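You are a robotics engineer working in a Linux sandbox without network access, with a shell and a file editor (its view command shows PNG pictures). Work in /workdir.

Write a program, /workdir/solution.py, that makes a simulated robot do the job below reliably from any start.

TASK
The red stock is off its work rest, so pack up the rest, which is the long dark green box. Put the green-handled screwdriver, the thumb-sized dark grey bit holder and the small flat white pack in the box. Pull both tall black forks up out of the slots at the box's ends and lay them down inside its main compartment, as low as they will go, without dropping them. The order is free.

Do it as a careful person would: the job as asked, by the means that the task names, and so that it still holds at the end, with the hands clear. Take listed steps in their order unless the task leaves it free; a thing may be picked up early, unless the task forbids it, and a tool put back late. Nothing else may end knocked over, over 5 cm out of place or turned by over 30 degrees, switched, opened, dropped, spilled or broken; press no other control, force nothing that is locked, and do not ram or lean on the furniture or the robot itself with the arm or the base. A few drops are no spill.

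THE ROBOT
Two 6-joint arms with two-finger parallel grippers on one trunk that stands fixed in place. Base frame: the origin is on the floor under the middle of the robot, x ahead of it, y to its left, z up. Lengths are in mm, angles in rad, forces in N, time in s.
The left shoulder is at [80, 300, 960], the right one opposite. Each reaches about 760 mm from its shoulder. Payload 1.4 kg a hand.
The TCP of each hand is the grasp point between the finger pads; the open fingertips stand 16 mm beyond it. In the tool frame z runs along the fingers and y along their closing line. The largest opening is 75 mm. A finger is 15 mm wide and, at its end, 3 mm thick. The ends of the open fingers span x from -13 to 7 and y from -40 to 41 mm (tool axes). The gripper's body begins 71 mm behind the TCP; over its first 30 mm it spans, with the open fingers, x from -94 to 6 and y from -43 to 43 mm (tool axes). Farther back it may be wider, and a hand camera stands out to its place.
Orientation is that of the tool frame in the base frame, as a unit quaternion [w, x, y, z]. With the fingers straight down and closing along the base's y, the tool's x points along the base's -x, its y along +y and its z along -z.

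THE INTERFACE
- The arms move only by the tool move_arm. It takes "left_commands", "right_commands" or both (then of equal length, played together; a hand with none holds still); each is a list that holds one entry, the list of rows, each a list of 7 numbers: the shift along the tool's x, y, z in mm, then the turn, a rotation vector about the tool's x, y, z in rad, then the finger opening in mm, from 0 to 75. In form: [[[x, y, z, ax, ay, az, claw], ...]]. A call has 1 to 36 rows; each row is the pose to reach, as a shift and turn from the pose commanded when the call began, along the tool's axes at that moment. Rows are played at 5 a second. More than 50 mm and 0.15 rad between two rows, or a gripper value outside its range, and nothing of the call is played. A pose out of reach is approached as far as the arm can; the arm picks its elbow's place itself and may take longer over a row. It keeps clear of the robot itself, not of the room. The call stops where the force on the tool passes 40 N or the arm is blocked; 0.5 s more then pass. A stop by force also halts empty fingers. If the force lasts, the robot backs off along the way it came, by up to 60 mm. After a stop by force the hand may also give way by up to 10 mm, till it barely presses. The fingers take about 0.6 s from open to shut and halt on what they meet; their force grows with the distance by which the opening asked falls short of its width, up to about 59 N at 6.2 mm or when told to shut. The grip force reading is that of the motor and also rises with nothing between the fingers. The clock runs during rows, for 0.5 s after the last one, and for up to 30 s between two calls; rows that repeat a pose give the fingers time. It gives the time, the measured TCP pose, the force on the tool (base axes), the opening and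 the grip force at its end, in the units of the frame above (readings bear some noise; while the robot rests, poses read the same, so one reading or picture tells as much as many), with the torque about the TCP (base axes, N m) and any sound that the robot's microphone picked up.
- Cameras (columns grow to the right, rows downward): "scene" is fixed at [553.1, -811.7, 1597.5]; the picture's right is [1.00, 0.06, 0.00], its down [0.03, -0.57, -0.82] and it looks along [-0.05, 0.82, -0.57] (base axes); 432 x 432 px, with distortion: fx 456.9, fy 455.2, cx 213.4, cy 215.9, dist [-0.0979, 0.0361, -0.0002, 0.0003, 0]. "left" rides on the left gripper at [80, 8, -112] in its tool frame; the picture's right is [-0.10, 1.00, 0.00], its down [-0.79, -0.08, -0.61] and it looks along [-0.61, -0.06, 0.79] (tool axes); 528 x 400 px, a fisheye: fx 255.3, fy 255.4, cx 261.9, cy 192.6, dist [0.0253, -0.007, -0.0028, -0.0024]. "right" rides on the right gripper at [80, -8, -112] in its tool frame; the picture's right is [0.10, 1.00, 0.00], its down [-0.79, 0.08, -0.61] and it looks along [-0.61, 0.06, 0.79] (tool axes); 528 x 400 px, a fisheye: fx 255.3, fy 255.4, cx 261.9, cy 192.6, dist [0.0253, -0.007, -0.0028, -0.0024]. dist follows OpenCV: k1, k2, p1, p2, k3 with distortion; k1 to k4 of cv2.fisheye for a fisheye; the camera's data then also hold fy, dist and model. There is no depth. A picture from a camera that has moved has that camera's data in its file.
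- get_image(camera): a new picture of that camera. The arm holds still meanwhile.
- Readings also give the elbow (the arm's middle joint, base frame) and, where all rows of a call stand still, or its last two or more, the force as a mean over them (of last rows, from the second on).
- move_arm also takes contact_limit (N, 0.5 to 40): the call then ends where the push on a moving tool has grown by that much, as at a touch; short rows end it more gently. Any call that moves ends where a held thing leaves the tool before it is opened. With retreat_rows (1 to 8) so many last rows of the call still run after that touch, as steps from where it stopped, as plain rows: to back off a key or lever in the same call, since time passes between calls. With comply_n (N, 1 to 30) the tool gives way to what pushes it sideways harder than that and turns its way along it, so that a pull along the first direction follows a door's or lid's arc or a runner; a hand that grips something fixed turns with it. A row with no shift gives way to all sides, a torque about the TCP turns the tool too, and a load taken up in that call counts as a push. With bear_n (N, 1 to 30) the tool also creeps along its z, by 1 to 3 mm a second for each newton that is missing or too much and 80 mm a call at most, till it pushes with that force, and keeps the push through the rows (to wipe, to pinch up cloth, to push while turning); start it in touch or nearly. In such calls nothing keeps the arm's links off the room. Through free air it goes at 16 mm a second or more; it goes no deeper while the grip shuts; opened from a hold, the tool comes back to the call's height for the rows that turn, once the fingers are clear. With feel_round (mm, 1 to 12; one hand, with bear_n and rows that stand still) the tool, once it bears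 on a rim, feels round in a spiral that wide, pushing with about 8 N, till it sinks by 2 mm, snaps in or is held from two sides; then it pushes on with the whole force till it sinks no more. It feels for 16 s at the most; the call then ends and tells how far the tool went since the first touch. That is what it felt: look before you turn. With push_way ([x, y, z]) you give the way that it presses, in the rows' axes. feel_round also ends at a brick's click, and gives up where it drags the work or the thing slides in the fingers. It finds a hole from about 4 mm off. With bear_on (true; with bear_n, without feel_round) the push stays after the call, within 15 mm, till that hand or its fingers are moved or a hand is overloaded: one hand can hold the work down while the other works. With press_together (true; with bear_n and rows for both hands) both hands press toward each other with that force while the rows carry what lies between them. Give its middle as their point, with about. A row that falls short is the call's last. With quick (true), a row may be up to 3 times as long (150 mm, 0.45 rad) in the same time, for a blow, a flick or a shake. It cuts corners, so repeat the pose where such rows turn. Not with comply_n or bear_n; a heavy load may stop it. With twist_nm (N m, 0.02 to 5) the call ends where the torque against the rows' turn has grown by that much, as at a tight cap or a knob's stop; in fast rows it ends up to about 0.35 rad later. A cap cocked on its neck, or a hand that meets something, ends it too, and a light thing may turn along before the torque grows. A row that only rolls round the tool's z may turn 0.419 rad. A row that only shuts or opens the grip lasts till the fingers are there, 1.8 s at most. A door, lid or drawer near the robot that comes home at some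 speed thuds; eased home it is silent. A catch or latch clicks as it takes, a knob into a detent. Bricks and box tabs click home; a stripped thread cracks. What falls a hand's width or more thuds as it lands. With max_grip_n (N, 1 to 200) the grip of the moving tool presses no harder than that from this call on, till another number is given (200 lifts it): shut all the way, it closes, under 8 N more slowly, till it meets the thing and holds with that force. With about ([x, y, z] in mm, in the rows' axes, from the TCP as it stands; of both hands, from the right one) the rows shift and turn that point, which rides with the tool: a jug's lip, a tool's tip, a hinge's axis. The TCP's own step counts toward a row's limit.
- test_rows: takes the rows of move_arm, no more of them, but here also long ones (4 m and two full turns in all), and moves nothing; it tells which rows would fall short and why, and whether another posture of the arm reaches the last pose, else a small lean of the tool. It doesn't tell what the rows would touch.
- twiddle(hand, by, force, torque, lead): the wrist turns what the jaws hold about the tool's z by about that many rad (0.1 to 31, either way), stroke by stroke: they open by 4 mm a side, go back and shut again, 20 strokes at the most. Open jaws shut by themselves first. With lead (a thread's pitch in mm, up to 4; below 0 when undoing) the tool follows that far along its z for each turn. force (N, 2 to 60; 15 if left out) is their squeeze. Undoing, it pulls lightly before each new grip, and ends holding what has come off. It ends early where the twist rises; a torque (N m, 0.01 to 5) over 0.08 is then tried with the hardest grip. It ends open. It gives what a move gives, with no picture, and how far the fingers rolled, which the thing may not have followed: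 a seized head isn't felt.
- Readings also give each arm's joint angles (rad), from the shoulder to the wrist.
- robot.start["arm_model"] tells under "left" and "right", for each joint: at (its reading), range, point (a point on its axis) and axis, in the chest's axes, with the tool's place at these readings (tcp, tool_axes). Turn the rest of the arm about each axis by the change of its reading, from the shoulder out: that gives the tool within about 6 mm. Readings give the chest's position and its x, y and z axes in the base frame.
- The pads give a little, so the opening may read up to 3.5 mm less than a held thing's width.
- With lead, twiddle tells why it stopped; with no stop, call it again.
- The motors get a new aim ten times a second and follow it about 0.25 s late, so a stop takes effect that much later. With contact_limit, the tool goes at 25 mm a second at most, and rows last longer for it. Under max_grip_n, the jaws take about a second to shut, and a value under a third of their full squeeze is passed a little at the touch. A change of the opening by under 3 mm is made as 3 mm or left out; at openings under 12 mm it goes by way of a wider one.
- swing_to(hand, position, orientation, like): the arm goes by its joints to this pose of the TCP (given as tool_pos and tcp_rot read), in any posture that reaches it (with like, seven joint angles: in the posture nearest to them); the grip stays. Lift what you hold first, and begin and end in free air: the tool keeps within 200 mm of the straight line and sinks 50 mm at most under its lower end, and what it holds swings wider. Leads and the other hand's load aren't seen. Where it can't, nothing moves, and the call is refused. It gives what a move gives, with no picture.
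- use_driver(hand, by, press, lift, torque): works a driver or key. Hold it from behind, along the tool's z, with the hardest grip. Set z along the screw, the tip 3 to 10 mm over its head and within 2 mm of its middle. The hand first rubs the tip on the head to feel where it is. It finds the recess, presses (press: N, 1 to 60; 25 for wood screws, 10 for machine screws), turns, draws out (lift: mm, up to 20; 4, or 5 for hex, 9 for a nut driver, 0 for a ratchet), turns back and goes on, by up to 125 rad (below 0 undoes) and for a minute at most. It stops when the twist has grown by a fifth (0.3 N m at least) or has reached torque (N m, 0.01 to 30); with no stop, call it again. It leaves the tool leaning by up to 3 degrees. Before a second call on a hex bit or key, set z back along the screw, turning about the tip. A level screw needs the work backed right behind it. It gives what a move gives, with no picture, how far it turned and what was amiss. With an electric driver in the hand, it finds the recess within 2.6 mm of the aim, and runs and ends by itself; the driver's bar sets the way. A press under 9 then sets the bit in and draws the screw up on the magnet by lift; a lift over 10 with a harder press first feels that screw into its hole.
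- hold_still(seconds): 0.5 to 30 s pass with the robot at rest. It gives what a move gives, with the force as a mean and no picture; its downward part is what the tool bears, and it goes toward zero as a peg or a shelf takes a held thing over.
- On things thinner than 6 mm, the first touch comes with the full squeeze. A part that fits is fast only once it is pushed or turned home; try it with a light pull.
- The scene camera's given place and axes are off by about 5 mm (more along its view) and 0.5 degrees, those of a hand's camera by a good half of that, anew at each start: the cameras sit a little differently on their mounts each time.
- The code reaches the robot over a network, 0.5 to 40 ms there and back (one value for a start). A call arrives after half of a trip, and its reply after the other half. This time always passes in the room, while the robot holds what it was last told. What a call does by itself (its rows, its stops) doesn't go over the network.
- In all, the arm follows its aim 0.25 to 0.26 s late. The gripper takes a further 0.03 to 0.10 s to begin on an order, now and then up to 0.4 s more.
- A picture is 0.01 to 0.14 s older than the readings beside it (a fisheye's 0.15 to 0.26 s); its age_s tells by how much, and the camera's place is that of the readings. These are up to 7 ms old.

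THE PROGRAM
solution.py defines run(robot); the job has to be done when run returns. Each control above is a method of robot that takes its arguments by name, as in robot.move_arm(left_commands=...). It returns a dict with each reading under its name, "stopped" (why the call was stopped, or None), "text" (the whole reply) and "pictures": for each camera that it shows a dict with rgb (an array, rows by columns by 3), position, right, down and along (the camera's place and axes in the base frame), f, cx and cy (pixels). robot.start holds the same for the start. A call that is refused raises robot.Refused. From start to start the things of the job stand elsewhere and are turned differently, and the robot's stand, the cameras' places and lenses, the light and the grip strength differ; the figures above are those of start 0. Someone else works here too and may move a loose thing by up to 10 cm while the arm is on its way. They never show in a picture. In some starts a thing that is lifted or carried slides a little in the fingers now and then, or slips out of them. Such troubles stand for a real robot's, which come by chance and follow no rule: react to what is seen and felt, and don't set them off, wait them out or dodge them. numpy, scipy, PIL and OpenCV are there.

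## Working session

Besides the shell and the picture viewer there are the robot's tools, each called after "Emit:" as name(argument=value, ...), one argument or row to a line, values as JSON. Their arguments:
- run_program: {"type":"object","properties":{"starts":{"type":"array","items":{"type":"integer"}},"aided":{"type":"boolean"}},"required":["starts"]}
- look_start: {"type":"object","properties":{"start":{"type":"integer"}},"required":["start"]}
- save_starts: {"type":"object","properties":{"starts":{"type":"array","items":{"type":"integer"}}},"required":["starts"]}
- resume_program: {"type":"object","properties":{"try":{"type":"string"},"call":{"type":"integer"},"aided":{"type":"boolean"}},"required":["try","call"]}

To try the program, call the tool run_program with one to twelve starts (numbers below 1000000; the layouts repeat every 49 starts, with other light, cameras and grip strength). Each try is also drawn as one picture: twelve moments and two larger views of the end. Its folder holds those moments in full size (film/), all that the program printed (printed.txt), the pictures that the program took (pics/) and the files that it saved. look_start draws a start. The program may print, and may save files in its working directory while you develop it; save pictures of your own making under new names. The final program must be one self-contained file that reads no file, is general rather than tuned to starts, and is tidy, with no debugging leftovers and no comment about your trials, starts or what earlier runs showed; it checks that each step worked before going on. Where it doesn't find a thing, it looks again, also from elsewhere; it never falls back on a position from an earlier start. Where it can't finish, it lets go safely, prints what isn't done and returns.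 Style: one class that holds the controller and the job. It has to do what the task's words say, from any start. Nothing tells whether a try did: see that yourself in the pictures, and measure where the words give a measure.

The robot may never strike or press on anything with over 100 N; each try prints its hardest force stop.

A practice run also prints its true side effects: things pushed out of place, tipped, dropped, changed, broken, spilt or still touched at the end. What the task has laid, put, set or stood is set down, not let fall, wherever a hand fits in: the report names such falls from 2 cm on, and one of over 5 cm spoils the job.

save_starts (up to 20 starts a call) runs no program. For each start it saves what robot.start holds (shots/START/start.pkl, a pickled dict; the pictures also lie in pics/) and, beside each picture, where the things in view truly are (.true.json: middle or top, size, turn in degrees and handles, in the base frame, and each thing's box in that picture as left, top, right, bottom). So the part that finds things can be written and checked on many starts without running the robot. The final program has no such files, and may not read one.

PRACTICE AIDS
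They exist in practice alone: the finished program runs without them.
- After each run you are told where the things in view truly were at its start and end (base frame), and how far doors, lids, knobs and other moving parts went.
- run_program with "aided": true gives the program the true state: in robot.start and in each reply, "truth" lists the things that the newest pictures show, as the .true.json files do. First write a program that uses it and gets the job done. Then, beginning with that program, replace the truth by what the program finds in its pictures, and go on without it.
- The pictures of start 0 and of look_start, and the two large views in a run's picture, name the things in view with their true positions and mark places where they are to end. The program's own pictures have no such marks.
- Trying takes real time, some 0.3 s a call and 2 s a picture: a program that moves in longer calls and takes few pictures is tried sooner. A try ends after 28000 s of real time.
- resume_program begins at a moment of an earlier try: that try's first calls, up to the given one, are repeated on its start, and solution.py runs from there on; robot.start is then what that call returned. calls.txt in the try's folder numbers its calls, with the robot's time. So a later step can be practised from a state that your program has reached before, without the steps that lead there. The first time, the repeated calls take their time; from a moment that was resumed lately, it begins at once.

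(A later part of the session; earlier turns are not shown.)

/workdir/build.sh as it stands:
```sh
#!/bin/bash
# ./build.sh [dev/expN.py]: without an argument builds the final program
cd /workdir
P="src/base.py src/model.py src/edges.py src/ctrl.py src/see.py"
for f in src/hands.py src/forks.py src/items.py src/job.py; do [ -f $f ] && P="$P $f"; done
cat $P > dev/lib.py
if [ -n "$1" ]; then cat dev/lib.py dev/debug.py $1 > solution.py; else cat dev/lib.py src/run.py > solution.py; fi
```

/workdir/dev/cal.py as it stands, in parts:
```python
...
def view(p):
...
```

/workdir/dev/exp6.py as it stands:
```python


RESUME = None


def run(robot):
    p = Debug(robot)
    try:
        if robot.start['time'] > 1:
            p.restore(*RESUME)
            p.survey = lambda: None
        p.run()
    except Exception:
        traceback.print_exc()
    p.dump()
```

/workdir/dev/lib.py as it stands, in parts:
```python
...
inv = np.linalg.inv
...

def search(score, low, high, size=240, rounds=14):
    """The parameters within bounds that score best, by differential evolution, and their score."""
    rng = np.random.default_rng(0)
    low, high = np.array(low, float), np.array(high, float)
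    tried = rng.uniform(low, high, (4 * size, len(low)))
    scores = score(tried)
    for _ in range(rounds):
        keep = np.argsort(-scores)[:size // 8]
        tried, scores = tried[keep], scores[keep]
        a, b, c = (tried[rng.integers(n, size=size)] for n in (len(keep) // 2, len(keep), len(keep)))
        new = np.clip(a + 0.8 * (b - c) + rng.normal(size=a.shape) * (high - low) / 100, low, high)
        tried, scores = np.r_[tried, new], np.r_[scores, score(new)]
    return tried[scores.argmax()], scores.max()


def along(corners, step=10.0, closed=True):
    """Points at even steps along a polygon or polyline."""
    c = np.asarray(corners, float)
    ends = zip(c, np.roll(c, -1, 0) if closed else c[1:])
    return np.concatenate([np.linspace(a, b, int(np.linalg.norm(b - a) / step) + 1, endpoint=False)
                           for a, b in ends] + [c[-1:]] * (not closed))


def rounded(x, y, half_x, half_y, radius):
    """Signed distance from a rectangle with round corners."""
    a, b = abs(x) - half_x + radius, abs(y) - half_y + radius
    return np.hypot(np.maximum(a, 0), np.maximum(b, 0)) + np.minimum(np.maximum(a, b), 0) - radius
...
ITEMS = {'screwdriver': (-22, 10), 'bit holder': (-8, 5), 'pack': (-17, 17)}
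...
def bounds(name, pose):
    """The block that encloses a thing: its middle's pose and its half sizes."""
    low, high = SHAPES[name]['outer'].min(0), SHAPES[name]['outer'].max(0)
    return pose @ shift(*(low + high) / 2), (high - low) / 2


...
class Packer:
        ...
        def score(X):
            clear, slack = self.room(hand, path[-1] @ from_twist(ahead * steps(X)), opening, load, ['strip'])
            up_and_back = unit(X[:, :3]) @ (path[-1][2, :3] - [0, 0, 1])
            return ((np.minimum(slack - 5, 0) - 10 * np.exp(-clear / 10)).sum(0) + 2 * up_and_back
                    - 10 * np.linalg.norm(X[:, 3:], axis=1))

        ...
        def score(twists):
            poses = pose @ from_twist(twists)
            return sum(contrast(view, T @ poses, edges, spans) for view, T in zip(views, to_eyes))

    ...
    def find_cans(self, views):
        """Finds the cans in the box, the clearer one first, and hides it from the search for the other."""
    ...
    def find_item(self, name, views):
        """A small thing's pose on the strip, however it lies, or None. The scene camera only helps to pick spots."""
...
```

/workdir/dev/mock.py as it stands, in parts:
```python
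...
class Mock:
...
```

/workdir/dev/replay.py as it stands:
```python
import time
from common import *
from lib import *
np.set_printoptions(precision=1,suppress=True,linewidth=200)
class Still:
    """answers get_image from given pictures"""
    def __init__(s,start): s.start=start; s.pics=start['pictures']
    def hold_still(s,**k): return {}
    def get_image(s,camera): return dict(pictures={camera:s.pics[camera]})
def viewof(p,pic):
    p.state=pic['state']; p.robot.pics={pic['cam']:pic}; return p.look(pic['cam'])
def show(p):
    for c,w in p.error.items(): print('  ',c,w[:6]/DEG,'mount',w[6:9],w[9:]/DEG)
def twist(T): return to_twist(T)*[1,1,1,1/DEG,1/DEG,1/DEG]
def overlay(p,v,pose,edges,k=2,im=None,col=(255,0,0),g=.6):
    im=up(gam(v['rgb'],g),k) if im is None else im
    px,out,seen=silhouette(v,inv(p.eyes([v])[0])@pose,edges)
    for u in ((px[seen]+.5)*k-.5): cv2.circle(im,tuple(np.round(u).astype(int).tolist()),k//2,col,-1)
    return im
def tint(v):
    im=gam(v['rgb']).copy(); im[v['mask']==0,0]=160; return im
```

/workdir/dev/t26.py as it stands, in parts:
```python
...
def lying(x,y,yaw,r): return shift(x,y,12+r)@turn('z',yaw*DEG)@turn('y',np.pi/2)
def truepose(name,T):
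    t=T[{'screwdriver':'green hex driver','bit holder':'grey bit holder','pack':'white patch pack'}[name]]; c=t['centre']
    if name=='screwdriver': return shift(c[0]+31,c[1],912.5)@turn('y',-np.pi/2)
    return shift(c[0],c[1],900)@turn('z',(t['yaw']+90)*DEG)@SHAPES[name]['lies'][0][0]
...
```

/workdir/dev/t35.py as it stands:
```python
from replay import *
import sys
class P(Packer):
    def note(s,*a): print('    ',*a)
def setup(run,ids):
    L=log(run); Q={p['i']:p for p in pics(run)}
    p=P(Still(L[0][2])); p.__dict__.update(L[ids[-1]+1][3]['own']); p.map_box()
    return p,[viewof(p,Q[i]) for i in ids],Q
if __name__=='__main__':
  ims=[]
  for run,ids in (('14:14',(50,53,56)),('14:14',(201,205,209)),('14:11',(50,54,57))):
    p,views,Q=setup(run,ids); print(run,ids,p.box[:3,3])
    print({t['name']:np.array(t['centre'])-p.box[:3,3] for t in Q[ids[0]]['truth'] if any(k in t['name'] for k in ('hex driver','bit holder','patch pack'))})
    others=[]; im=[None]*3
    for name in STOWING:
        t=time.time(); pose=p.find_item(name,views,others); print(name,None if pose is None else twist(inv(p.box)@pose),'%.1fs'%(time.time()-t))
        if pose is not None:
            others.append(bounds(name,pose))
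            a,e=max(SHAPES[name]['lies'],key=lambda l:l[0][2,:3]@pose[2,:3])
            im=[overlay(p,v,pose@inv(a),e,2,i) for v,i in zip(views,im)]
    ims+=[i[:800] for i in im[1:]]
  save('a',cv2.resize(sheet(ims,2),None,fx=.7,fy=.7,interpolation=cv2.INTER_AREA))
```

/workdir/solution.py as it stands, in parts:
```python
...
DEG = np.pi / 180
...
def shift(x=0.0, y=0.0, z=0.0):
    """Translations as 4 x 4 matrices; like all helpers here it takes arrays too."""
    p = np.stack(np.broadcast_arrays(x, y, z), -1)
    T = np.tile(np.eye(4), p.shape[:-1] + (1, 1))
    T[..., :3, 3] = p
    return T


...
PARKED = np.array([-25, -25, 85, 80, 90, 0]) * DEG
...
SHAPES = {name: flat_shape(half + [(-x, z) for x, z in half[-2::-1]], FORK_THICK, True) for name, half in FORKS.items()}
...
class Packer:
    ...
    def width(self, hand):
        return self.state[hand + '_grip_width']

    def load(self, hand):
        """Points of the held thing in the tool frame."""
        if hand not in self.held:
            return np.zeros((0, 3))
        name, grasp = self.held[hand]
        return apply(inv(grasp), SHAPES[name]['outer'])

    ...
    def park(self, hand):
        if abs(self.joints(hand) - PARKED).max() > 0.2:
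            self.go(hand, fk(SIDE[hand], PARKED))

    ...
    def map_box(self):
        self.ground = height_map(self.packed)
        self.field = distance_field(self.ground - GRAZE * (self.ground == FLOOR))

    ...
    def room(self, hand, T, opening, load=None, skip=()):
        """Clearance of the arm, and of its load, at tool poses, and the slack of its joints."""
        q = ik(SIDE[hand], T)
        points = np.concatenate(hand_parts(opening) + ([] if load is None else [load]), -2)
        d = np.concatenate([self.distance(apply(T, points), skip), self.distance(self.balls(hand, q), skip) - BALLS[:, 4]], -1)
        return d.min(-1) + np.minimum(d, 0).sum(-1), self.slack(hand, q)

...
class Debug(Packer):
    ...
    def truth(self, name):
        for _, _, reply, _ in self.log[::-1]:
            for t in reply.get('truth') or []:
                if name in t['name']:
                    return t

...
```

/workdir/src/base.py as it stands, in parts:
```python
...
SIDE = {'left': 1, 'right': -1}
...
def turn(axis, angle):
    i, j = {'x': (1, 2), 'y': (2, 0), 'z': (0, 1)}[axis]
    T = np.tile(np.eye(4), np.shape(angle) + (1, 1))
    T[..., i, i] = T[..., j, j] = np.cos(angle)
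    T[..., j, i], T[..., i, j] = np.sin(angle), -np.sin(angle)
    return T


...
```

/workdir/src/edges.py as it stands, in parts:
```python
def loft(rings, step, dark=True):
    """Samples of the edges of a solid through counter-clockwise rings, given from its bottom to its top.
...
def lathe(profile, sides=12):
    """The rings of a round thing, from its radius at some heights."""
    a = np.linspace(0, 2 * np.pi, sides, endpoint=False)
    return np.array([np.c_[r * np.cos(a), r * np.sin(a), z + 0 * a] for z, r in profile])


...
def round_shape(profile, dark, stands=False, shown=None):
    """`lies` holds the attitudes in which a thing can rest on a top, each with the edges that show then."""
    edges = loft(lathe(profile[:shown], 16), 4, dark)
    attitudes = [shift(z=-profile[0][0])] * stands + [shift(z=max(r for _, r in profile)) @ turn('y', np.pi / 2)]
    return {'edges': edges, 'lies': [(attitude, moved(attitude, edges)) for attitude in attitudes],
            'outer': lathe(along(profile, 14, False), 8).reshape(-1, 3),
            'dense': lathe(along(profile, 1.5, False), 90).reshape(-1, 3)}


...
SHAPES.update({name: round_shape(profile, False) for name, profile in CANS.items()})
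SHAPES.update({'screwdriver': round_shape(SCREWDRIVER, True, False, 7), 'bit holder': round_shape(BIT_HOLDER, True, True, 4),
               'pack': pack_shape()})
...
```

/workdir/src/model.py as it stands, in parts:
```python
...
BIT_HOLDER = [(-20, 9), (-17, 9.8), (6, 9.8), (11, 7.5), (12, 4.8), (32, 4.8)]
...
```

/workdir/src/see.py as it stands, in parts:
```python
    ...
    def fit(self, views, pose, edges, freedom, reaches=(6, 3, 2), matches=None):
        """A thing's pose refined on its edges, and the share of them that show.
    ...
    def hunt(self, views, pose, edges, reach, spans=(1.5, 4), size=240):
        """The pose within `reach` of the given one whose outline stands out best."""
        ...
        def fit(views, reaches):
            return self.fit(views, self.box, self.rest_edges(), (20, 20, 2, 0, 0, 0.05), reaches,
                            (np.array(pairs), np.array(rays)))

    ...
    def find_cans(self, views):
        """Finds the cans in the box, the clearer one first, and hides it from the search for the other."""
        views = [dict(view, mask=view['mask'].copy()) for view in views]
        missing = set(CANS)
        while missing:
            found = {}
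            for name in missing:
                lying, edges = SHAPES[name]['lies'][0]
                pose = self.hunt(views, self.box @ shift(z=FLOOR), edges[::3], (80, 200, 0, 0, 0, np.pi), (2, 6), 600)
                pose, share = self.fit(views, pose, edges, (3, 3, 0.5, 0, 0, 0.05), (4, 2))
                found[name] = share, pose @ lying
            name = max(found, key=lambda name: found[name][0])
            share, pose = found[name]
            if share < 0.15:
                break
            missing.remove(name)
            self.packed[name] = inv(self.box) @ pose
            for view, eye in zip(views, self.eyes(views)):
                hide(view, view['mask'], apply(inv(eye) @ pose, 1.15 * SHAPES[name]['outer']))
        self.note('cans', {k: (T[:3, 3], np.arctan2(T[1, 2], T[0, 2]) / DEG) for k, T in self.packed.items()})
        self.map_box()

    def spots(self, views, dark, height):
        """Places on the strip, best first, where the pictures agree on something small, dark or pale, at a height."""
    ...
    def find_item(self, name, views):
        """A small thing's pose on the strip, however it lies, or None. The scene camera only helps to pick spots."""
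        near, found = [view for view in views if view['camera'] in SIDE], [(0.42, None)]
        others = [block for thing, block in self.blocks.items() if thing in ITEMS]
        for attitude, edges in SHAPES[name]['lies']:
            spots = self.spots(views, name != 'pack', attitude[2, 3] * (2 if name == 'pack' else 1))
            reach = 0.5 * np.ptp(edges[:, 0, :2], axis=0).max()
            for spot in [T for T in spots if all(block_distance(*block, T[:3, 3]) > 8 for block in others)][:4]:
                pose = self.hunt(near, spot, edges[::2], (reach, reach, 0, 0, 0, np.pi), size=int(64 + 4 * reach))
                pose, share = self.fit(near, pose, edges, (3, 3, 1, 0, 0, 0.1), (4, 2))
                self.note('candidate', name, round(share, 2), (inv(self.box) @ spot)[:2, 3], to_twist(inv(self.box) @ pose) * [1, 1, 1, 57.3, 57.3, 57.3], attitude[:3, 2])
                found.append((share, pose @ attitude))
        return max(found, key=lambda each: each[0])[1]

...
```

```bash
cd /workdir; cp src/base.py /tmp/base_de.py; python - <<'E'
s=open('src/base.py').read()
a=s.index("def search("); b=s.index("def along(")
s=s[:a]+'''def search(score, low, high, size=240, rounds=14):
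    """The parameters within bounds that score best, and their score. Swarms start from the best of many random
    tries, and each learns from round to round where to go and how to spread."""
    rng = np.random.default_rng(0)
    low, span = np.array(low, float), np.subtract(high, low)
    count, swarms = len(low), max(size // 40, 1)
    weights = np.log((size // swarms // 4 + 0.5) / np.arange(1, size // swarms // 4 + 1))
    weights /= weights.sum()
    tried = rng.random((4 * size, count))
    scores = score(low + span * tried)
    middles, best = tried[np.argsort(-scores)[:swarms]], (scores.max(), tried[scores.argmax()])
    spreads = np.eye(count) * (0.3 * len(tried) ** (-1 / np.count_nonzero(span))) ** 2
    for _ in range(rounds):
        steps = rng.normal(size=(swarms, size // swarms, count)) @ np.swapaxes(np.linalg.cholesky(spreads), -1, -2)
        tried = np.clip(middles[:, None] + steps, 0, 1)
        scores = score(low + span * tried.reshape(-1, count))
        if scores.max() > best[0]:
            best = scores.max(), tried.reshape(-1, count)[scores.argmax()]
        ranks = np.argsort(-scores.reshape(swarms, -1))[:, :len(weights), None]
        steps = np.take_along_axis(tried, ranks, 1) - middles[:, None]
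        middles = middles + weights @ steps
        spreads = 0.7 * spreads + 0.3 * (np.swapaxes(steps, 1, 2) * weights) @ steps + 1e-9 * np.eye(count)
    return low + span * best[1], best[0]


'''+s[b:]
open('src/base.py','w').write(s)
E
./build.sh dev/exp6.py; cd dev; cat > t39.py <<'E'
from t35 import *
import lib
exec(open('/tmp/base_de.py').read().split("def search(")[1].split("def along(")[0].join(["def de(",""]))
cma=lib.search
for run in ('14:14','14:11'):
    ids=(22,25,44,47)
    for f in (de,cma):
        lib.search=f
        p,views,Q=setup(run,ids+(50,)); p.packed={}; p.site=p.box; t=time.time(); p.find_cans(views[:-1]); print('%.1fs'%(time.time()-t))
for run,ids in (('14:14',(50,53,56)),('14:14',(201,205,209)),('14:11',(50,54,57))):
    p,views,Q=setup(run,ids); p.site=p.box; p.blocks={}; p.note=lambda *a: a[2]>.3 and print('      ',*a)
    for name in ITEMS:
        pose=p.find_item(name,views); print(name,None if pose is None else twist(inv(p.box)@pose))
        if pose is not None: p.blocks[name]=bounds(name,pose)
E
(OMP_NUM_THREADS=1 python t39.py > /tmp/a.txt 2>&1 &  OMP_NUM_THREADS=1 python t37.py box > /tmp/b.txt 2>&1; wait); cat /tmp/a.txt /tmp/b.txt
```

```text
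     cans {'degreaser': (array([22.5,  0.2, 38.3]), np.float64(-153.75509586833965)), 'oil can': (array([  1.2, 129.6,  42.7]), np.float64(86.63555246259257))}
15.7s
     cans {'degreaser': (array([22.5,  0.2, 38.3]), np.float64(-153.75509586833965)), 'oil can': (array([  1.2, 129.6,  42.7]), np.float64(86.63555246259257))}
16.9s
     cans {'degreaser': (array([23.5,  2.3, 37.9]), np.float64(26.352770040718223)), 'oil can': (array([ -1.5, 114.4,  42.5]), np.float64(-93.0921212952178))}
15.4s
     cans {'degreaser': (array([23.5,  2.3, 37.9]), np.float64(26.352770040718223)), 'oil can': (array([ -1.5, 114.4,  42.5]), np.float64(-93.0921212952178))}
15.0s
       candidate screwdriver 0.68 [-227.  162.] [-235.6  171.     0.4   -0.     0.   167.4] [1. 0. 0.]
       candidate screwdriver 0.66 [-254.  171.] [-235.4  171.     0.1   -0.    -0.   167.2] [1. 0. 0.]
       candidate screwdriver 0.43 [-206. -108.] [-203.4 -124.    -0.2    0.    -0.   103.7] [1. 0. 0.]
screwdriver [-235.6  171.    12.9 -120.6   13.4  120.6]
       candidate bit holder 0.5 [-209.  -99.] [-205.9 -110.     0.2    0.     0.    36.2] [0. 0. 1.]
       candidate bit holder 0.5 [-206. -108.] [-206.3 -122.5    0.3    0.     0.   -90.4] [1. 0. 0.]
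       candidate bit holder 0.33 [-320.   78.] [-318.2   73.6   -0.    -0.    -0.    88.3] [1. 0. 0.]
bit holder [-205.9 -110.    20.2    0.     0.    36.2]
       candidate pack 0.81 [-182. -261.] [-193.7 -251.2    0.     0.    -0.   -47.5] [0. 0. 1.]
       candidate pack 0.36 [-164. -135.] [-184.2 -143.8    0.1    0.    -0.    25.7] [1. 0. 0.]
       candidate pack 0.47 [-185. -258.] [-183.9 -278.5    0.1   -0.     0.   -48.9] [1. 0. 0.]
       candidate pack 0.35 [-143. -264.] [-118.  -276.1   -0.     0.    -0.   -71.1] [1. 0. 0.]
pack [-193.7 -251.2   25.     0.    -0.   -47.5]
       candidate screwdriver 0.39 [-308. -132.] [-318.3  -90.1   -0.     0.    -0.    85.2] [1. 0. 0.]
screwdriver None
       candidate bit holder 0.5 [-203. -132.] [-203.8 -122.1    0.1   -0.     0.   143.5] [0. 0. 1.]
       candidate bit holder 0.71 [-203. -126.] [-199.5 -112.1    0.    -0.     0.    66.4] [1. 0. 0.]
bit holder [-199.5 -112.1    9.8  -51.6   78.8   51.6]
       candidate pack 0.79 [-185. -261.] [-189.3 -255.2   -0.2   -0.     0.   -44.9] [0. 0. 1.]
pack [-189.3 -255.2   24.8   -0.     0.   -44.9]
       candidate screwdriver 0.61 [-248.  177.] [-236.8  170.7   -0.1   -0.    -0.   167.5] [1. 0. 0.]
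       candidate screwdriver 0.34 [-320.  201.] [-319.1  241.3   -0.1    0.     0.   -86.6] [1. 0. 0.]
screwdriver [-236.8  170.7   12.4 -120.7   13.2  120.7]
       candidate bit holder 0.5 [-242.   99.] [-240.2   99.4    0.2    0.    -0.   131.1] [0. 0. 1.]
       candidate bit holder 0.34 [-242.   99.] [-235.9   90.6   -0.3    0.     0.   -70.4] [1. 0. 0.]
       candidate bit holder 0.35 [-278.  -93.] [-273.2  -92.3   -0.     0.     0.    10.9] [1. 0. 0.]
bit holder [-240.2   99.4   20.2    0.    -0.   131.1]
       candidate pack 0.84 [-272. -108.] [-269.8 -102.5    0.1    0.    -0.    82.6] [0. 0. 1.]
       candidate pack 0.37 [-290.  159.] [-300.2  164.4    0.     0.    -0.    89.8] [1. 0. 0.]
pack [-269.8 -102.5   25.1    0.    -0.    82.6]
0 0.43 [-2. -8.] | 1 0.31 [  0. -16.] | 3 0.54 [-11.  -1.] | 4 0.44 [2. 9.] | 5 0.47 [-16.   1.] | 6 0.60 [-10.   7.] | 7 0.45 [ -7. -17.] | 8 0.36 [ 15. -10.] | 9 0.50 [-13.   8.] | 10 0.49 [ 8. 17.] | 11 0.41 [ 6. -2.] | 12 0.50 [ 6. -2.] | 13 0.49 [-1. 11.] | 14 0.55 [2. 9.] | 15 0.48 [-6. -6.] | 16 0.43 [ 14. -14.] | 17 0.55 [-11. -10.] | 18 0.50 [-6.  4.] | 19 0.48 [ 6. -3.] | 20 0.41 [-3. -0.] | 21 0.49 [9. 3.] | 22 0.53 [-4. 10.] | 23 0.33 [-7. -3.] | 24 0.45 [-8. -7.] | 25 0.44 [-2.  5.] | 26 0.37 [-2. 18.] | 27 0.38 [-3. 13.] | 28 0.57 [-0. -0.] | 29 0.40 [ -9. -14.] | 30 0.57 [1. 2.] | 31 0.47 [ 10. -10.] | 32 0.52 [ 6. 17.] | 33 0.47 [ 3. -4.] | 34 0.60 [32. 19.] | 35 0.29 [-7.  9.] | 36 0.58 [-7.  4.] | 37 0.42 [-5.  4.] | 38 0.49 [ 14. -13.] | 39 0.51 [1. 1.] | 40 0.43 [ 0. -8.] | 41 0.42 [-4. -5.] | 42 0.43 [10.  6.] | 43 0.39 [ 2. 18.] | 44 0.49 [3. 8.] | 45 0.31 [21. 23.] | 46 0.50 [-1.  0.] | 47 0.39 [-5. -6.] | 48 0.31 [-14.  -5.] | 49 0.41 [-7.  3.] | 50 0.41 [11. -1.] | 52 0.53 [-4. 10.] | 62 0.49 [-11.   2.]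 | 63 0.48 [-2.  3.] | 67 0.37 [-1. -2.] | Traceback (most recent call last):
  File "<stdin>", line 2, in <module>
ValueError: substring not found
```

```bash
cd /workdir; python - <<'E'
s=open('src/base.py').read()
a=s.index("def search(")
s=s[:a]+'''def search(score, low, high, size=240, rounds=14):
    """The parameters within bounds that score best, and their score. Swarms start from the best of many random
    tries, and each learns from round to round where to go and how to spread."""
    rng = np.random.default_rng(0)
    low, span = np.array(low, float), np.subtract(high, low)
    count, swarms = len(low), max(size // 40, 1)
    weights = np.log((size // swarms // 4 + 0.5) / np.arange(1, size // swarms // 4 + 1))
    weights /= weights.sum()
    tried = rng.random((4 * size, count))
    scores = score(low + span * tried)
    middles, best = tried[np.argsort(-scores)[:swarms]], (scores.max(), tried[scores.argmax()])
    spreads = np.eye(count) * (0.3 * len(tried) ** (-1 / np.count_nonzero(span))) ** 2
    for _ in range(rounds):
        steps = rng.normal(size=(swarms, size // swarms, count)) @ np.swapaxes(np.linalg.cholesky(spreads), -1, -2)
        tried = np.clip(middles[:, None] + steps, 0, 1)
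        scores = score(low + span * tried.reshape(-1, count))
        if scores.max() > best[0]:
            best = scores.max(), tried.reshape(-1, count)[scores.argmax()]
        ranks = np.argsort(-scores.reshape(swarms, -1))[:, :len(weights), None]
        steps = np.take_along_axis(tried, ranks, 1) - middles[:, None]
        middles = middles + weights @ steps
        spreads = 0.7 * spreads + 0.3 * (np.swapaxes(steps, 1, 2) * weights) @ steps + 1e-9 * np.eye(count)
    return low + span * best[1], best[0]
'''
open('src/base.py','w').write(s)
s=open('src/see.py').read()
s=s.replace('''        """A small thing's pose on the strip, however it lies, or None. The scene camera only helps to pick spots."""
        near, found = [view for view in views if view['camera'] in SIDE], [(0.42, None)]
''','''        """A small thing's pose on the strip, however it lies, or None."""
        found = [(0.4, None)]
''').replace("self.hunt(near, spot","self.hunt(views, spot").replace("self.fit(near, pose","self.fit(views, pose")
s=s.replace('''                pose, share = self.fit(views, pose, edges, (3, 3, 0.5, 0, 0, 0.05), (4, 2))
                found[name] = share, pose @ lying
''','''                ends = [self.hunt(views, pose @ turn('z', yaw), edges[::2], (25, 4, 0, 0, 0, 0.05), size=64) for yaw in (0, np.pi)]
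                pose, share = max((self.fit(views, T, edges, (3, 3, 0.5, 0, 0, 0.05), (4, 2)) for T in ends), key=lambda fit: fit[1])
                found[name] = share, pose @ lying
''').replace("edges[::3], (80, 200, 0, 0, 0, np.pi), (2, 6), 600)","edges[::7], (80, 200, 0, 0, 0, np.pi), (2, 6), 600)")
open('src/see.py','w').write(s)
s=open('src/edges.py').read()
s=s.replace("edges = loft(lathe(profile[:shown], 16), 4, dark)","edges = loft(lathe(profile[:shown]), 4 if dark else 6, dark)").replace("round_shape(BIT_HOLDER, True, True, 4)","round_shape(BIT_HOLDER, True, True)")
open('src/edges.py','w').write(s)
E
sed -i 's/edges\[::7\]/edges[::3]/' src/see.py
./build.sh dev/exp6.py; cd dev; sed -i 's/for f in (de,cma)/for f in (cma,)/' t39.py
(OMP_NUM_THREADS=1 python t39.py > /tmp/a.txt 2>&1 &  OMP_NUM_THREADS=1 python t37.py box > /tmp/b.txt 2>&1; wait); cat /tmp/a.txt /tmp/b.txt
```

```text
     cans {'degreaser': (array([22.2,  0.1, 38.3]), np.float64(-153.7263324425761)), 'oil can': (array([  0.4, 113.3,  42.8]), np.float64(-93.01512013395576))}
11.0s
     cans {'degreaser': (array([22.7,  2.2, 38.1]), np.float64(-153.68653588096723)), 'oil can': (array([ -1.7, 114.1,  42.6]), np.float64(-93.2738441984559))}
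11.4s
       candidate screwdriver 0.66 [-227.  162.] [-234.7  170.2   -0.2   -0.     0.   167.6] [1. 0. 0.]
       candidate screwdriver 0.73 [-254.  171.] [-235.1  170.2   -0.2   -0.     0.   167.5] [1. 0. 0.]
screwdriver [-235.1  170.2   12.3 -120.6   13.3  120.6]
       candidate bit holder 0.61 [-200. -132.] [-202.8 -120.1   -0.2    0.     0.   113.2] [0. 0. 1.]
       candidate bit holder 0.48 [-209.  -99.] [-206.5 -110.3    0.1   -0.    -0.    11.9] [0. 0. 1.]
       candidate bit holder 0.57 [-206. -108.] [-205.5 -112.8   -0.    -0.     0.   109.1] [1. 0. 0.]
       candidate bit holder 0.46 [-314. -312.] [-312.4 -291.     0.    -0.     0.    85.1] [1. 0. 0.]
bit holder [-202.8 -120.1   19.8    0.     0.   113.2]
       candidate pack 0.67 [-182. -261.] [-190.6 -253.4   -0.2   -0.     0.   -46.7] [0. 0. 1.]
       candidate pack 0.35 [-185. -258.] [-188.7 -258.8    0.    -0.     0.   -76.4] [1. 0. 0.]
pack [-190.6 -253.4   24.8   -0.     0.   -46.7]
       candidate screwdriver 0.35 [-203. -126.] [-197.   -94.5   -0.    -0.     0.    78.4] [1. 0. 0.]
screwdriver None
       candidate bit holder 0.56 [-203. -132.] [-202.8 -121.9   -0.2   -0.    -0.   118.7] [0. 0. 1.]
       candidate bit holder 0.33 [-203. -126.] [-202.6 -120.9   -0.2    0.     0.  -113.2] [1. 0. 0.]
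       candidate bit holder 0.37 [-308. -132.] [-312.6 -134.8    0.    -0.    -0.   -80.4] [1. 0. 0.]
bit holder [-202.8 -121.9   19.8   -0.    -0.   118.6]
       candidate pack 0.79 [-185. -261.] [-189.  -255.    -0.3   -0.     0.   -45. ] [0. 0. 1.]
       candidate pack 0.31 [-287.  165.] [-283.8  142.3   -0.    -0.    -0.     6.7] [ 0. -1.  0.]
       candidate pack 0.34 [-185. -255.] [-183.4 -256.2    0.4    0.     0.   -48.1] [1. 0. 0.]
pack [-189.  -255.    24.7   -0.     0.   -45. ]
       candidate screwdriver 0.67 [-248.  177.] [-234.6  170.2    0.1   -0.     0.   167.6] [1. 0. 0.]
       candidate screwdriver 0.67 [-275.  180.] [-234.3  170.1   -0.1   -0.     0.   167.6] [1. 0. 0.]
screwdriver [-234.6  170.2   12.6 -120.7   13.1  120.7]
       candidate bit holder 0.46 [-242.   99.] [-238.4   99.2   -0.2   -0.    -0.   -42.6] [0. 0. 1.]
bit holder [-238.4   99.2   19.8   -0.    -0.   -42.6]
       candidate pack 0.56 [-272. -108.] [-269.  -104.2   -0.2   -0.     0.    83.7] [0. 0. 1.]
       candidate pack 0.43 [ -77. -408.] [ -77.4 -409.1   -0.2   -0.    -0.   -83.6] [1. 0. 0.]
pack [-269.  -104.2   24.8   -0.     0.    83.7]
0 0.43 [-2. -8.] | 1 0.33 [  0. -15.] | 3 0.53 [-11.  -1.] | 4 0.44 [2. 8.] | 5 0.46 [-16.   2.] | 6 0.59 [-10.   7.] | 7 0.44 [ -6. -17.] | 8 0.36 [ 15. -10.] | 9 0.48 [-13.   8.] | 10 0.47 [ 9. 17.] | 11 0.43 [ 6. -2.] | 12 0.49 [ 6. -2.] | 13 0.51 [-1. 11.] | 14 0.56 [ 2. 10.] | 15 0.48 [-6. -6.] | 16 0.39 [ 14. -13.] | 17 0.53 [-11. -10.] | 18 0.50 [-6.  4.] | 19 0.49 [ 6. -3.] | 20 0.42 [-3. -1.] | 21 0.50 [9. 3.] | 22 0.53 [-4. 11.] | 23 0.26 [-7. -3.] | 24 0.42 [-8. -7.] | 25 0.44 [-2.  5.] | 26 0.39 [-2. 19.] | 27 0.39 [-3. 13.] | 28 0.58 [-0. -0.] | 29 0.37 [ -9. -15.] | 30 0.56 [1. 2.] | 31 0.42 [10. -9.] | 32 0.52 [ 6. 17.] |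 33 0.47 [ 3. -4.] | 34 0.61 [32. 19.] | 35 0.25 [-8.  9.] | 36 0.57 [-7.  3.] | 37 0.40 [-4.  5.] | 38 0.49 [ 14. -13.] | 39 0.51 [1. 1.] | 40 0.43 [ 0. -8.] | 41 0.44 [-4. -5.] | 42 0.41 [10.  6.] | 43 0.36 [ 2. 19.] | 44 0.51 [3. 8.] | 45 0.35 [21. 22.] | 46 0.52 [-1.  0.] | 47 0.38 [-5. -6.] | 48 0.31 [-14.  -5.] | 49 0.39 [-7.  3.] | 50 0.44 [11. -2.] | 52 0.53 [-4. 10.] | 62 0.47 [-11.   2.] | 63 0.49 [-1.  3.] | 67 0.39 [-1. -2.] | 
```

```bash
cd /workdir; cat > dev/mockrun.py <<'E'
import sys,os; sys.path.insert(0,'/workdir/dev')
from mock import *
from t26 import lying,truepose
g={}; exec(compile(open('/workdir/solution.py').read(),'/workdir/solution.py','exec'),g)
V=os.environ.get('V')
class M(g['Debug']):
    def find_box(p): p.box=shift(*p.truth('range box')['centre'][:2],900)
    def calibrate(p):
        for h in SIDE: p.park(h)
        return [dict(camera='left',q=PARKED,mount=np.eye(4))]
    def find_cans(p,v): p.packed={'degreaser':lying(24.8,1.6,26,26),'oil can':lying(0,112.5,-93,30.5)}; p.map_box()
    def look(p,c): return None
    def where(p,*a): pass
    def check_box(p,v): pass
    def find_item(p,name,views):
        T=truepose(name,{t['name']:t for t in p.robot.start['truth']})
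        return p.box@shift(-232,172,12.5)@turn('z',167.5*DEG)@turn('y',np.pi/2) if name=='screwdriver' else T
    def refind_item(p,name,views): return p.lying[name]
    def fit(p,views,pose,*a,**k): return pose,1.
    def hunt(p,views,pose,*a,**k): return pose
    def grip(p,hand,opening,**k):
        w=super().grip(hand,opening,**k)
        if opening==0: w=p.state[hand+'_grip_width']=p.expect
        return w
    def take(p,hand,name,pose,grasp,*a):
        p.expect=np.ptp(SHAPES[name]['outer']@grasp[:3,1])-1; return super().take(hand,name,pose,grasp,*a)
    def call(p,name,**k):
        r=g['Packer'].call(p,name,**k); return r
    def follow(p,hand,path,*a,**k):
        c,s=p.room(hand,np.array(path),p.width(hand),p.load(hand),['strip'])
        if V: print('   follow',hand,np.round(c).astype(int),'slack %.0f'%s.min(),'%.0fs'%(time.time()-p.clock))
        return super().follow(hand,path,*a,**k)
    def dump(p): print('%.0fs'%(time.time()-p.clock))
import time
g['Debug']=M
for n in sys.argv[1:]: print('START',n); g['run'](Mock(int(n)))
E
cd dev; (OMP_NUM_THREADS=1 python mockrun.py 14 11 0 > /tmp/a.txt 2>&1 &  OMP_NUM_THREADS=1 python mockrun.py 9 37 3 > /tmp/b.txt 2>&1; wait); cat /tmp/a.txt /tmp/b.txt | grep -v -E "lowered|# slot|# held" | sed -E 's/([0-9]\.[0-9])[0-9]+/\1/g' | cut -c1-170
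```

```text
Still running in the background as job /tmp/bash_jobs.1000/ffc8d731bed6 (pid 4783).
```

```bash
cat /tmp/bash_jobs.1000/ffc8d731bed6/stdout
```

```text
START 14
   # item screwdriver left -31.6 [  62.9    6.5    1.7    4.     7.    35.  -108.2 -125.8  -33.1  -45.8   25.3]
   # item screwdriver right -553.3 [ 151.6   -0.3  -25.2    9.4    7.   -45.  -110.    41.9   45.7  -37.7   16.9]
   # item bit holder right -183.7 [ 35.6  52.8  21.1   4.3   0.9 -64.1  36.4  35.3   9.2 -17.9  27.6]
   # item bit holder left -4.3 [-83.8  27.5  25.3   5.    5.4 -64.1 148.2  -0.2  -0.4   0.1   1.1]
   # item pack right -89.0 [ 41.5  59.6  22.9  14.6   0.4 -47.9  39.3  11.6  30.2  -2.   27.4]
   # item pack left -4.1 [-31.4  41.3   4.1  16.8   1.  -57.2  35.2   1.1   0.4   2.2   1. ]
   # release wide fork left 1.0 -84.7 [  4.8 146.4  37.8  21.1  24.6   4.   -4.8  18.7  -2.7] [[  20.  -110.    52.7]]
   # release wide fork left -1.0 -236.1 [  6.1 126.7  42.   -5.9  17.9   4.  -11.9  11.  -22.2] [[ 40.  -70.   90.5]]
   # release wide fork left 1.0 -84.6 [ 4.2 95.5 26.1 28.4 23.8  4.   2.5 15.9 -7.6] [[  20.  -110.    52.7]]
   # release wide fork left -1.0 -2077.3 [  6.4 122.7  40.8 -12.6  25.4   4.   -0.8  -1.   -1.6] [[ 40.  -70.   90.5]]
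   # release narrow fork right 1.0 -124.5 [  1.2 105.   33.2   7.1  24.9  13.1  22.9  21.3  22.1] [[ -10.  -115.    77.9]]
   # release narrow fork right -1.0 -117.5 [ 3.6 91.7 35.8 17.2 26.3  4.  -7.9 16.2  6.8] [[ 10.  -85.   86.7]]
   # release narrow fork right 1.0 -269.8 [  1.5 147.3  33.6  -9.9  19.5   4.   20.1  18.6  13. ] [[ -10.  -115.    77.9]]
   # release narrow fork right -1.0 -117.5 [ 3.5 81.4 30.2 39.  26.3  4.  -7.5 16.5  6.4] [[ 10.  -85.   86.7]]
All is packed.
189s
START 11
   # item screwdriver left -119.3 [ 72.5  15.9   0.5   5.1   7.  -44.6 -75.1 -46.  -45.2 -45.8  11.4]
   # item screwdriver right -14.6 [-77.6  51.7   0.    1.    6.9  27.5 -77.1  50.2  -6.8  -9.    6.3]
   # item bit holder left -21.8 [-37.6  40.9 -19.6   5.    7.  -53.2 146.2  -5.3  -5.9   0.6  15.1]
   # item pack right -6.5 [ 94.7  41.8 -26.7  17.    4.9 -53.6  30.4   3.7   4.1   0.5   1. ]
   # release wide fork left 1.0 -246.9 [  0.3 154.9  34.9  19.4  20.   26.2 -10.4   6.3  -7.4] [[ -20. -110.   50.]]
   # release wide fork left -1.0 -2417.1 [  6.4 142.5  28.4 -30.   34.    4.2  -1.9  -5.3   3.9] [[ 40.  -70.   90.5]]
   # release wide fork left 1.0 -555.7 [  0.1 148.   32.8 -23.5  33.1  19.2 -19.4  22.9  -4.2] [[ -20. -110.   50.]]
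   # release wide fork left -1.0 -5160.7 [ 7.  58.4 39.5 21.8 27.9  4.  -0.1 -0.  -0.1] [[ 40.  -70.   90.5]]
   # release wide fork right 1.0 -85.1 [  4.7 146.4  34.3  -8.2  26.    4.   -3.5  22.4   7.7] [[  20.  -110.    52.7]]
   # release wide fork right -1.0 -85.1 [ 4.6 40.7 27.7  1.6 23.9  4.  -1.2 18.2  4.6] [[  20.  -100.    55.4]]
   # hand over -5.4 [-89.6  36.7 225.3 -13.3   2.7  65.4]
   # offered 1.0 [ 0.  0. -0.  0.  0. -0.]
   # release wide fork right 1.0 -97.8 [ 2.  88.6 37.3 16.1 43.3 18.6 -4.7 15.2  5.9] [[ -10. -115.   50.]]
   # release wide fork right -1.0 -85.1 [ 4.7 58.9 29.5 15.7 23.9  4.  -0.8 18.1  4.8] [[  20.  -100.    55.4]]
   # release narrow fork right 1.0 -111.6 [  2.8 128.7  28.8  15.8  23.9   4.   -0.7  21.5   1.1] [[   0. -120.   79.]]
   # release narrow fork right -1.0 -114.2 [  3.8  89.1  36.8  14.7  23.4   4.  -12.3  18.2  -0.7] [[ 10.  -90.   86.5]]
   # release narrow fork right 1.0 -111.6 [  2.5 142.5  28.8  -6.2  23.7   4.   -1.2  21.4   3.3] [[   0. -120.   79.]]
   # release narrow fork right -1.0 -118.1 [  4.4 138.5  33.8  20.   37.3   6.7 -10.    6.3 -20.1] [[ 20.  -85.   85.3]]
All is packed.
232s
START 0
   # item screwdriver left -39.9 [-64.4  51.7   0.4  -9.8   6.8 -25.6 -89.  -71.8  -2.5 -18.3  13.2]
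   # item screwdriver right -10.1 [-178.8  -23.4   -0.7    3.3    7.   -44.   -85.9  -93.1   -0.3   -7.1    3. ]
   # item bit holder left -3.3 [  1.2  24.7  -1.9   5.    3.4 -66.9 149.9  -1.9  -0.6   0.3   1.1]
   # item pack right -3.0 [ 64.9  38.1   2.3  16.9   0.  -58.3  30.4   1.7   1.6  -0.    1. ]
   # release wide fork left 1.0 -85.1 [  4.3 144.6  38.   19.8  25.6   4.  -12.8  18.8  -5.6] [[  20.  -110.    52.7]]
   # release wide fork left -1.0 -710.8 [  6.8 127.7  42.   -6.7  24.9   4.    5.2  -5.1 -15.6] [[ 40.  -70.   90.5]]
   # release wide fork left 1.0 -85.0 [  4.2 108.6  26.5  36.8  24.1   4.  -12.8  20.3  -5.5] [[  20.  -110.    52.7]]
   # release wide fork left -1.0 -4774.9 [  6.5 130.2  37.7 -19.3  29.7   4.   -1.1  -0.6  -1.4] [[ 40.  -70.   90.5]]
   # release narrow fork right 1.0 -111.5 [  1.4 131.4  28.4  16.3  23.2   4.    1.8  22.3  -1.2] [[ -10.  -115.    77.9]]
   # release narrow fork right -1.0 -116.0 [ 3.8 89.9 29.7 13.7 25.8  4.  -7.1 18.4  4. ] [[ 10.  -85.   86.7]]
   # release narrow fork right 1.0 -111.4 [  1.7 138.2  25.9  29.2  23.1   4.    2.7  22.1  -1.1] [[ -10.  -115.    77.9]]
   # release narrow fork right -1.0 -118.2 [  1.2 138.9  26.1 -13.3  52.9   4.   -7.4   6.4  -2.3] [[-10.  -85.   86.7]]
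All is packed.
176s
START 9
   # item screwdriver left -13.9 [-89.6  -0.2   3.2   8.5   7.   -0.7 -95.4  84.1  -4.  -42.7   9.5]
   # item bit holder left -4.1 [-80.1  27.7  28.6   4.8   5.  -64.8 129.4   0.2   0.1   0.9   1. ]
   # item pack right -151.3 [ -9.4  59.3  24.8  15.8   3.6 -69.   30.8  42.7   3.9 -14.6  19. ]
   # item pack left -3.7 [-42.6  39.9  18.9  15.8   0.  -61.3  40.5   0.7   0.4   3.6   1. ]
   # release wide fork left 1.0 -84.4 [  2.2 150.8  34.8  19.1  37.5   5.8 -21.6  22.6  -0. ] [[   0. -115.   50.]]
   # release wide fork left -1.0 -124.2 [  6.5 117.   41.    2.   20.1   4.   -2.6  12.2  -8.1] [[ 40.  -70.   90.5]]
   # release wide fork left 1.0 -84.7 [  3.8 146.4  29.3  22.5  25.7   4.    0.5  21.6   0.5] [[  10.  -110.    52.7]]
   # release wide fork left -1.0 -977.2 [  7.  160.   40.9  -5.4  26.6   4.   -5.8   0.4  -5.1] [[ 40.  -70.   90.5]]
   # release narrow fork right 1.0 -166.2 [  1.9 121.   41.9  -2.   22.7  15.4  11.8  15.9  21. ] [[ -10.  -115.    77.9]]
   # release narrow fork right -1.0 -119.3 [ 5.6 92.3 36.  18.1 24.8  5.5 -7.3  7.9  4.5] [[ 30.  -85.   86.7]]
   # release narrow fork right 1.0 -470.7 [  1.3  91.9  25.3 -21.9  22.9   4.   11.8 -11.6   9.5] [[ -10.  -115.    77.9]]
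   # release narrow fork right -1.0 -119.2 [ 5.7 48.  27.6 23.2 24.9  5.6 -6.1  6.1  2.2] [[ 30.  -85.   86.7]]
All is packed.
188s
START 37
   # item screwdriver left -57.4 [  43.2   51.8   -0.    -0.4    6.9   -4.8 -107.8  -61.1    0.2  -30.1   23.9]
   # item screwdriver right -73.7 [-175.3  -45.4  -11.9    1.4    6.9    3.3  -84.7 -112.4  -24.1  -34.6    4.7]
   # item screwdriver left -73.3 [ 30.9   8.4  -1.4  -1.3   7.  -38.1 139.1 -48.3   3.7 -34.6  26.8]
   # item screwdriver right -92.2 [-173.3  -45.2  -12.1   -1.     7.    -9.3  -91.3 -113.1  -23.9  -35.7   23.9]
   # item bit holder left -9.8 [ 53.2  31.3  19.8   5.    6.7 -59.1 150.   -0.9  -1.9  -0.8   5.1]
   # item pack right -26.7 [ 38.4  54.2  20.1  17.    2.4 -48.8  30.3  14.1   4.6   1.3  13.8]
   # item pack left -3.4 [-61.2  38.   27.   16.8   0.1 -60.   98.8  -0.8  -1.    0.5   1.1]
   # release wide fork left 1.0 -90.0 [  4.3 151.5  35.5  19.6  23.7   6.8 -21.   19.4   0.9] [[  20.  -110.    52.7]]
   # release wide fork left -1.0 -687.6 [  6.7 127.2  42.   -6.3  24.3   4.   -6.4  -7.   -2.9] [[ 40.  -70.   90.5]]
   # release wide fork left 1.0 -89.1 [  4.4  69.9  40.8  13.9  23.6   6.1 -19.9  19.4   4. ] [[  20.  -110.    52.7]]
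   # release wide fork left -1.0 -4729.5 [  6.3 160.   22.9 -15.9  30.7   4.   -1.9  -0.5  -2. ] [[ 40.  -70.   90.5]]
   # release narrow fork right 1.0 -112.1 [  2.6 130.7  30.4  10.8  24.    4.    4.9  19.   19.5] [[   0.  -115.    77.9]]
   # release narrow fork right -1.0 -116.0 [ 3.4 84.8 33.7 15.9 25.9  4.  -6.9 17.6  5. ] [[ 10.  -85.   86.7]]
   # release narrow fork right 1.0 -112.0 [  2.5  46.9  23.7 -24.2  23.7   4.   -1.3  18.6  20.6] [[   0.  -115.    77.9]]
   # release narrow fork right -1.0 -117.4 [  1.5  89.8  37.4 -13.9  41.    4.   -7.   15.1   4.8] [[-10.  -85.   86.7]]
All is packed.
198s
START 3
   # item screwdriver left -13.9 [-26.1   2.6  -1.2   6.    7.   -1.6 -90.5  75.6  -9.9 -36.5   9.2]
   # item bit holder left -9.8 [-22.5  41.9  17.6   4.9   4.9 -64.4 137.3  -0.1  -2.1  14.2   1.3]
   # item pack left -1.0 [ 37.4  21.   28.6   0.2   0.  -72.3  77.1  -0.2   0.2  -0.    1. ]
   # release wide fork left 1.0 -82.2 [  0.1 152.   35.2  19.4  42.9   4.  -12.9  22.7   3.3] [[ -20. -110.   50.]]
   # release wide fork left -1.0 -193.9 [  6.9 124.9  42.   -4.6  18.5   4.    4.8   5.2  -1.9] [[ 40.  -70.   90.5]]
   # release wide fork left 1.0 -82.2 [  0.1 139.   28.5 -15.9  42.5   4.  -12.4  22.8   2.4] [[ -20. -110.   50.]]
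   # release wide fork left -1.0 -2212.0 [  6.9 118.6  24.7  -8.1  28.8   4.   -2.1  -0.9  -2.1] [[ 40.  -70.   90.5]]
   # release narrow fork right 1.0 -109.8 [  1.5 130.7  27.8  14.   24.7   5.4   4.8  22.1  22.7] [[ -10. -115.   76.]]
   # release narrow fork right -1.0 -112.5 [ 4.8 98.9 32.4 10.4 25.   5.  -6.5 15.4  1.7] [[ 20.  -90.   82.9]]
   # release narrow fork right 1.0 -109.6 [ 1.5 82.4 42.  35.  24.5  5.3  4.8 22.  19.5] [[ -10. -115.   76.]]
   # release narrow fork right -1.0 -115.4 [  3.6 152.3  24.   31.8  48.9   5.6 -12.    6.8   1.2] [[ 10.  -85.   84.1]]
All is packed.
173s
```

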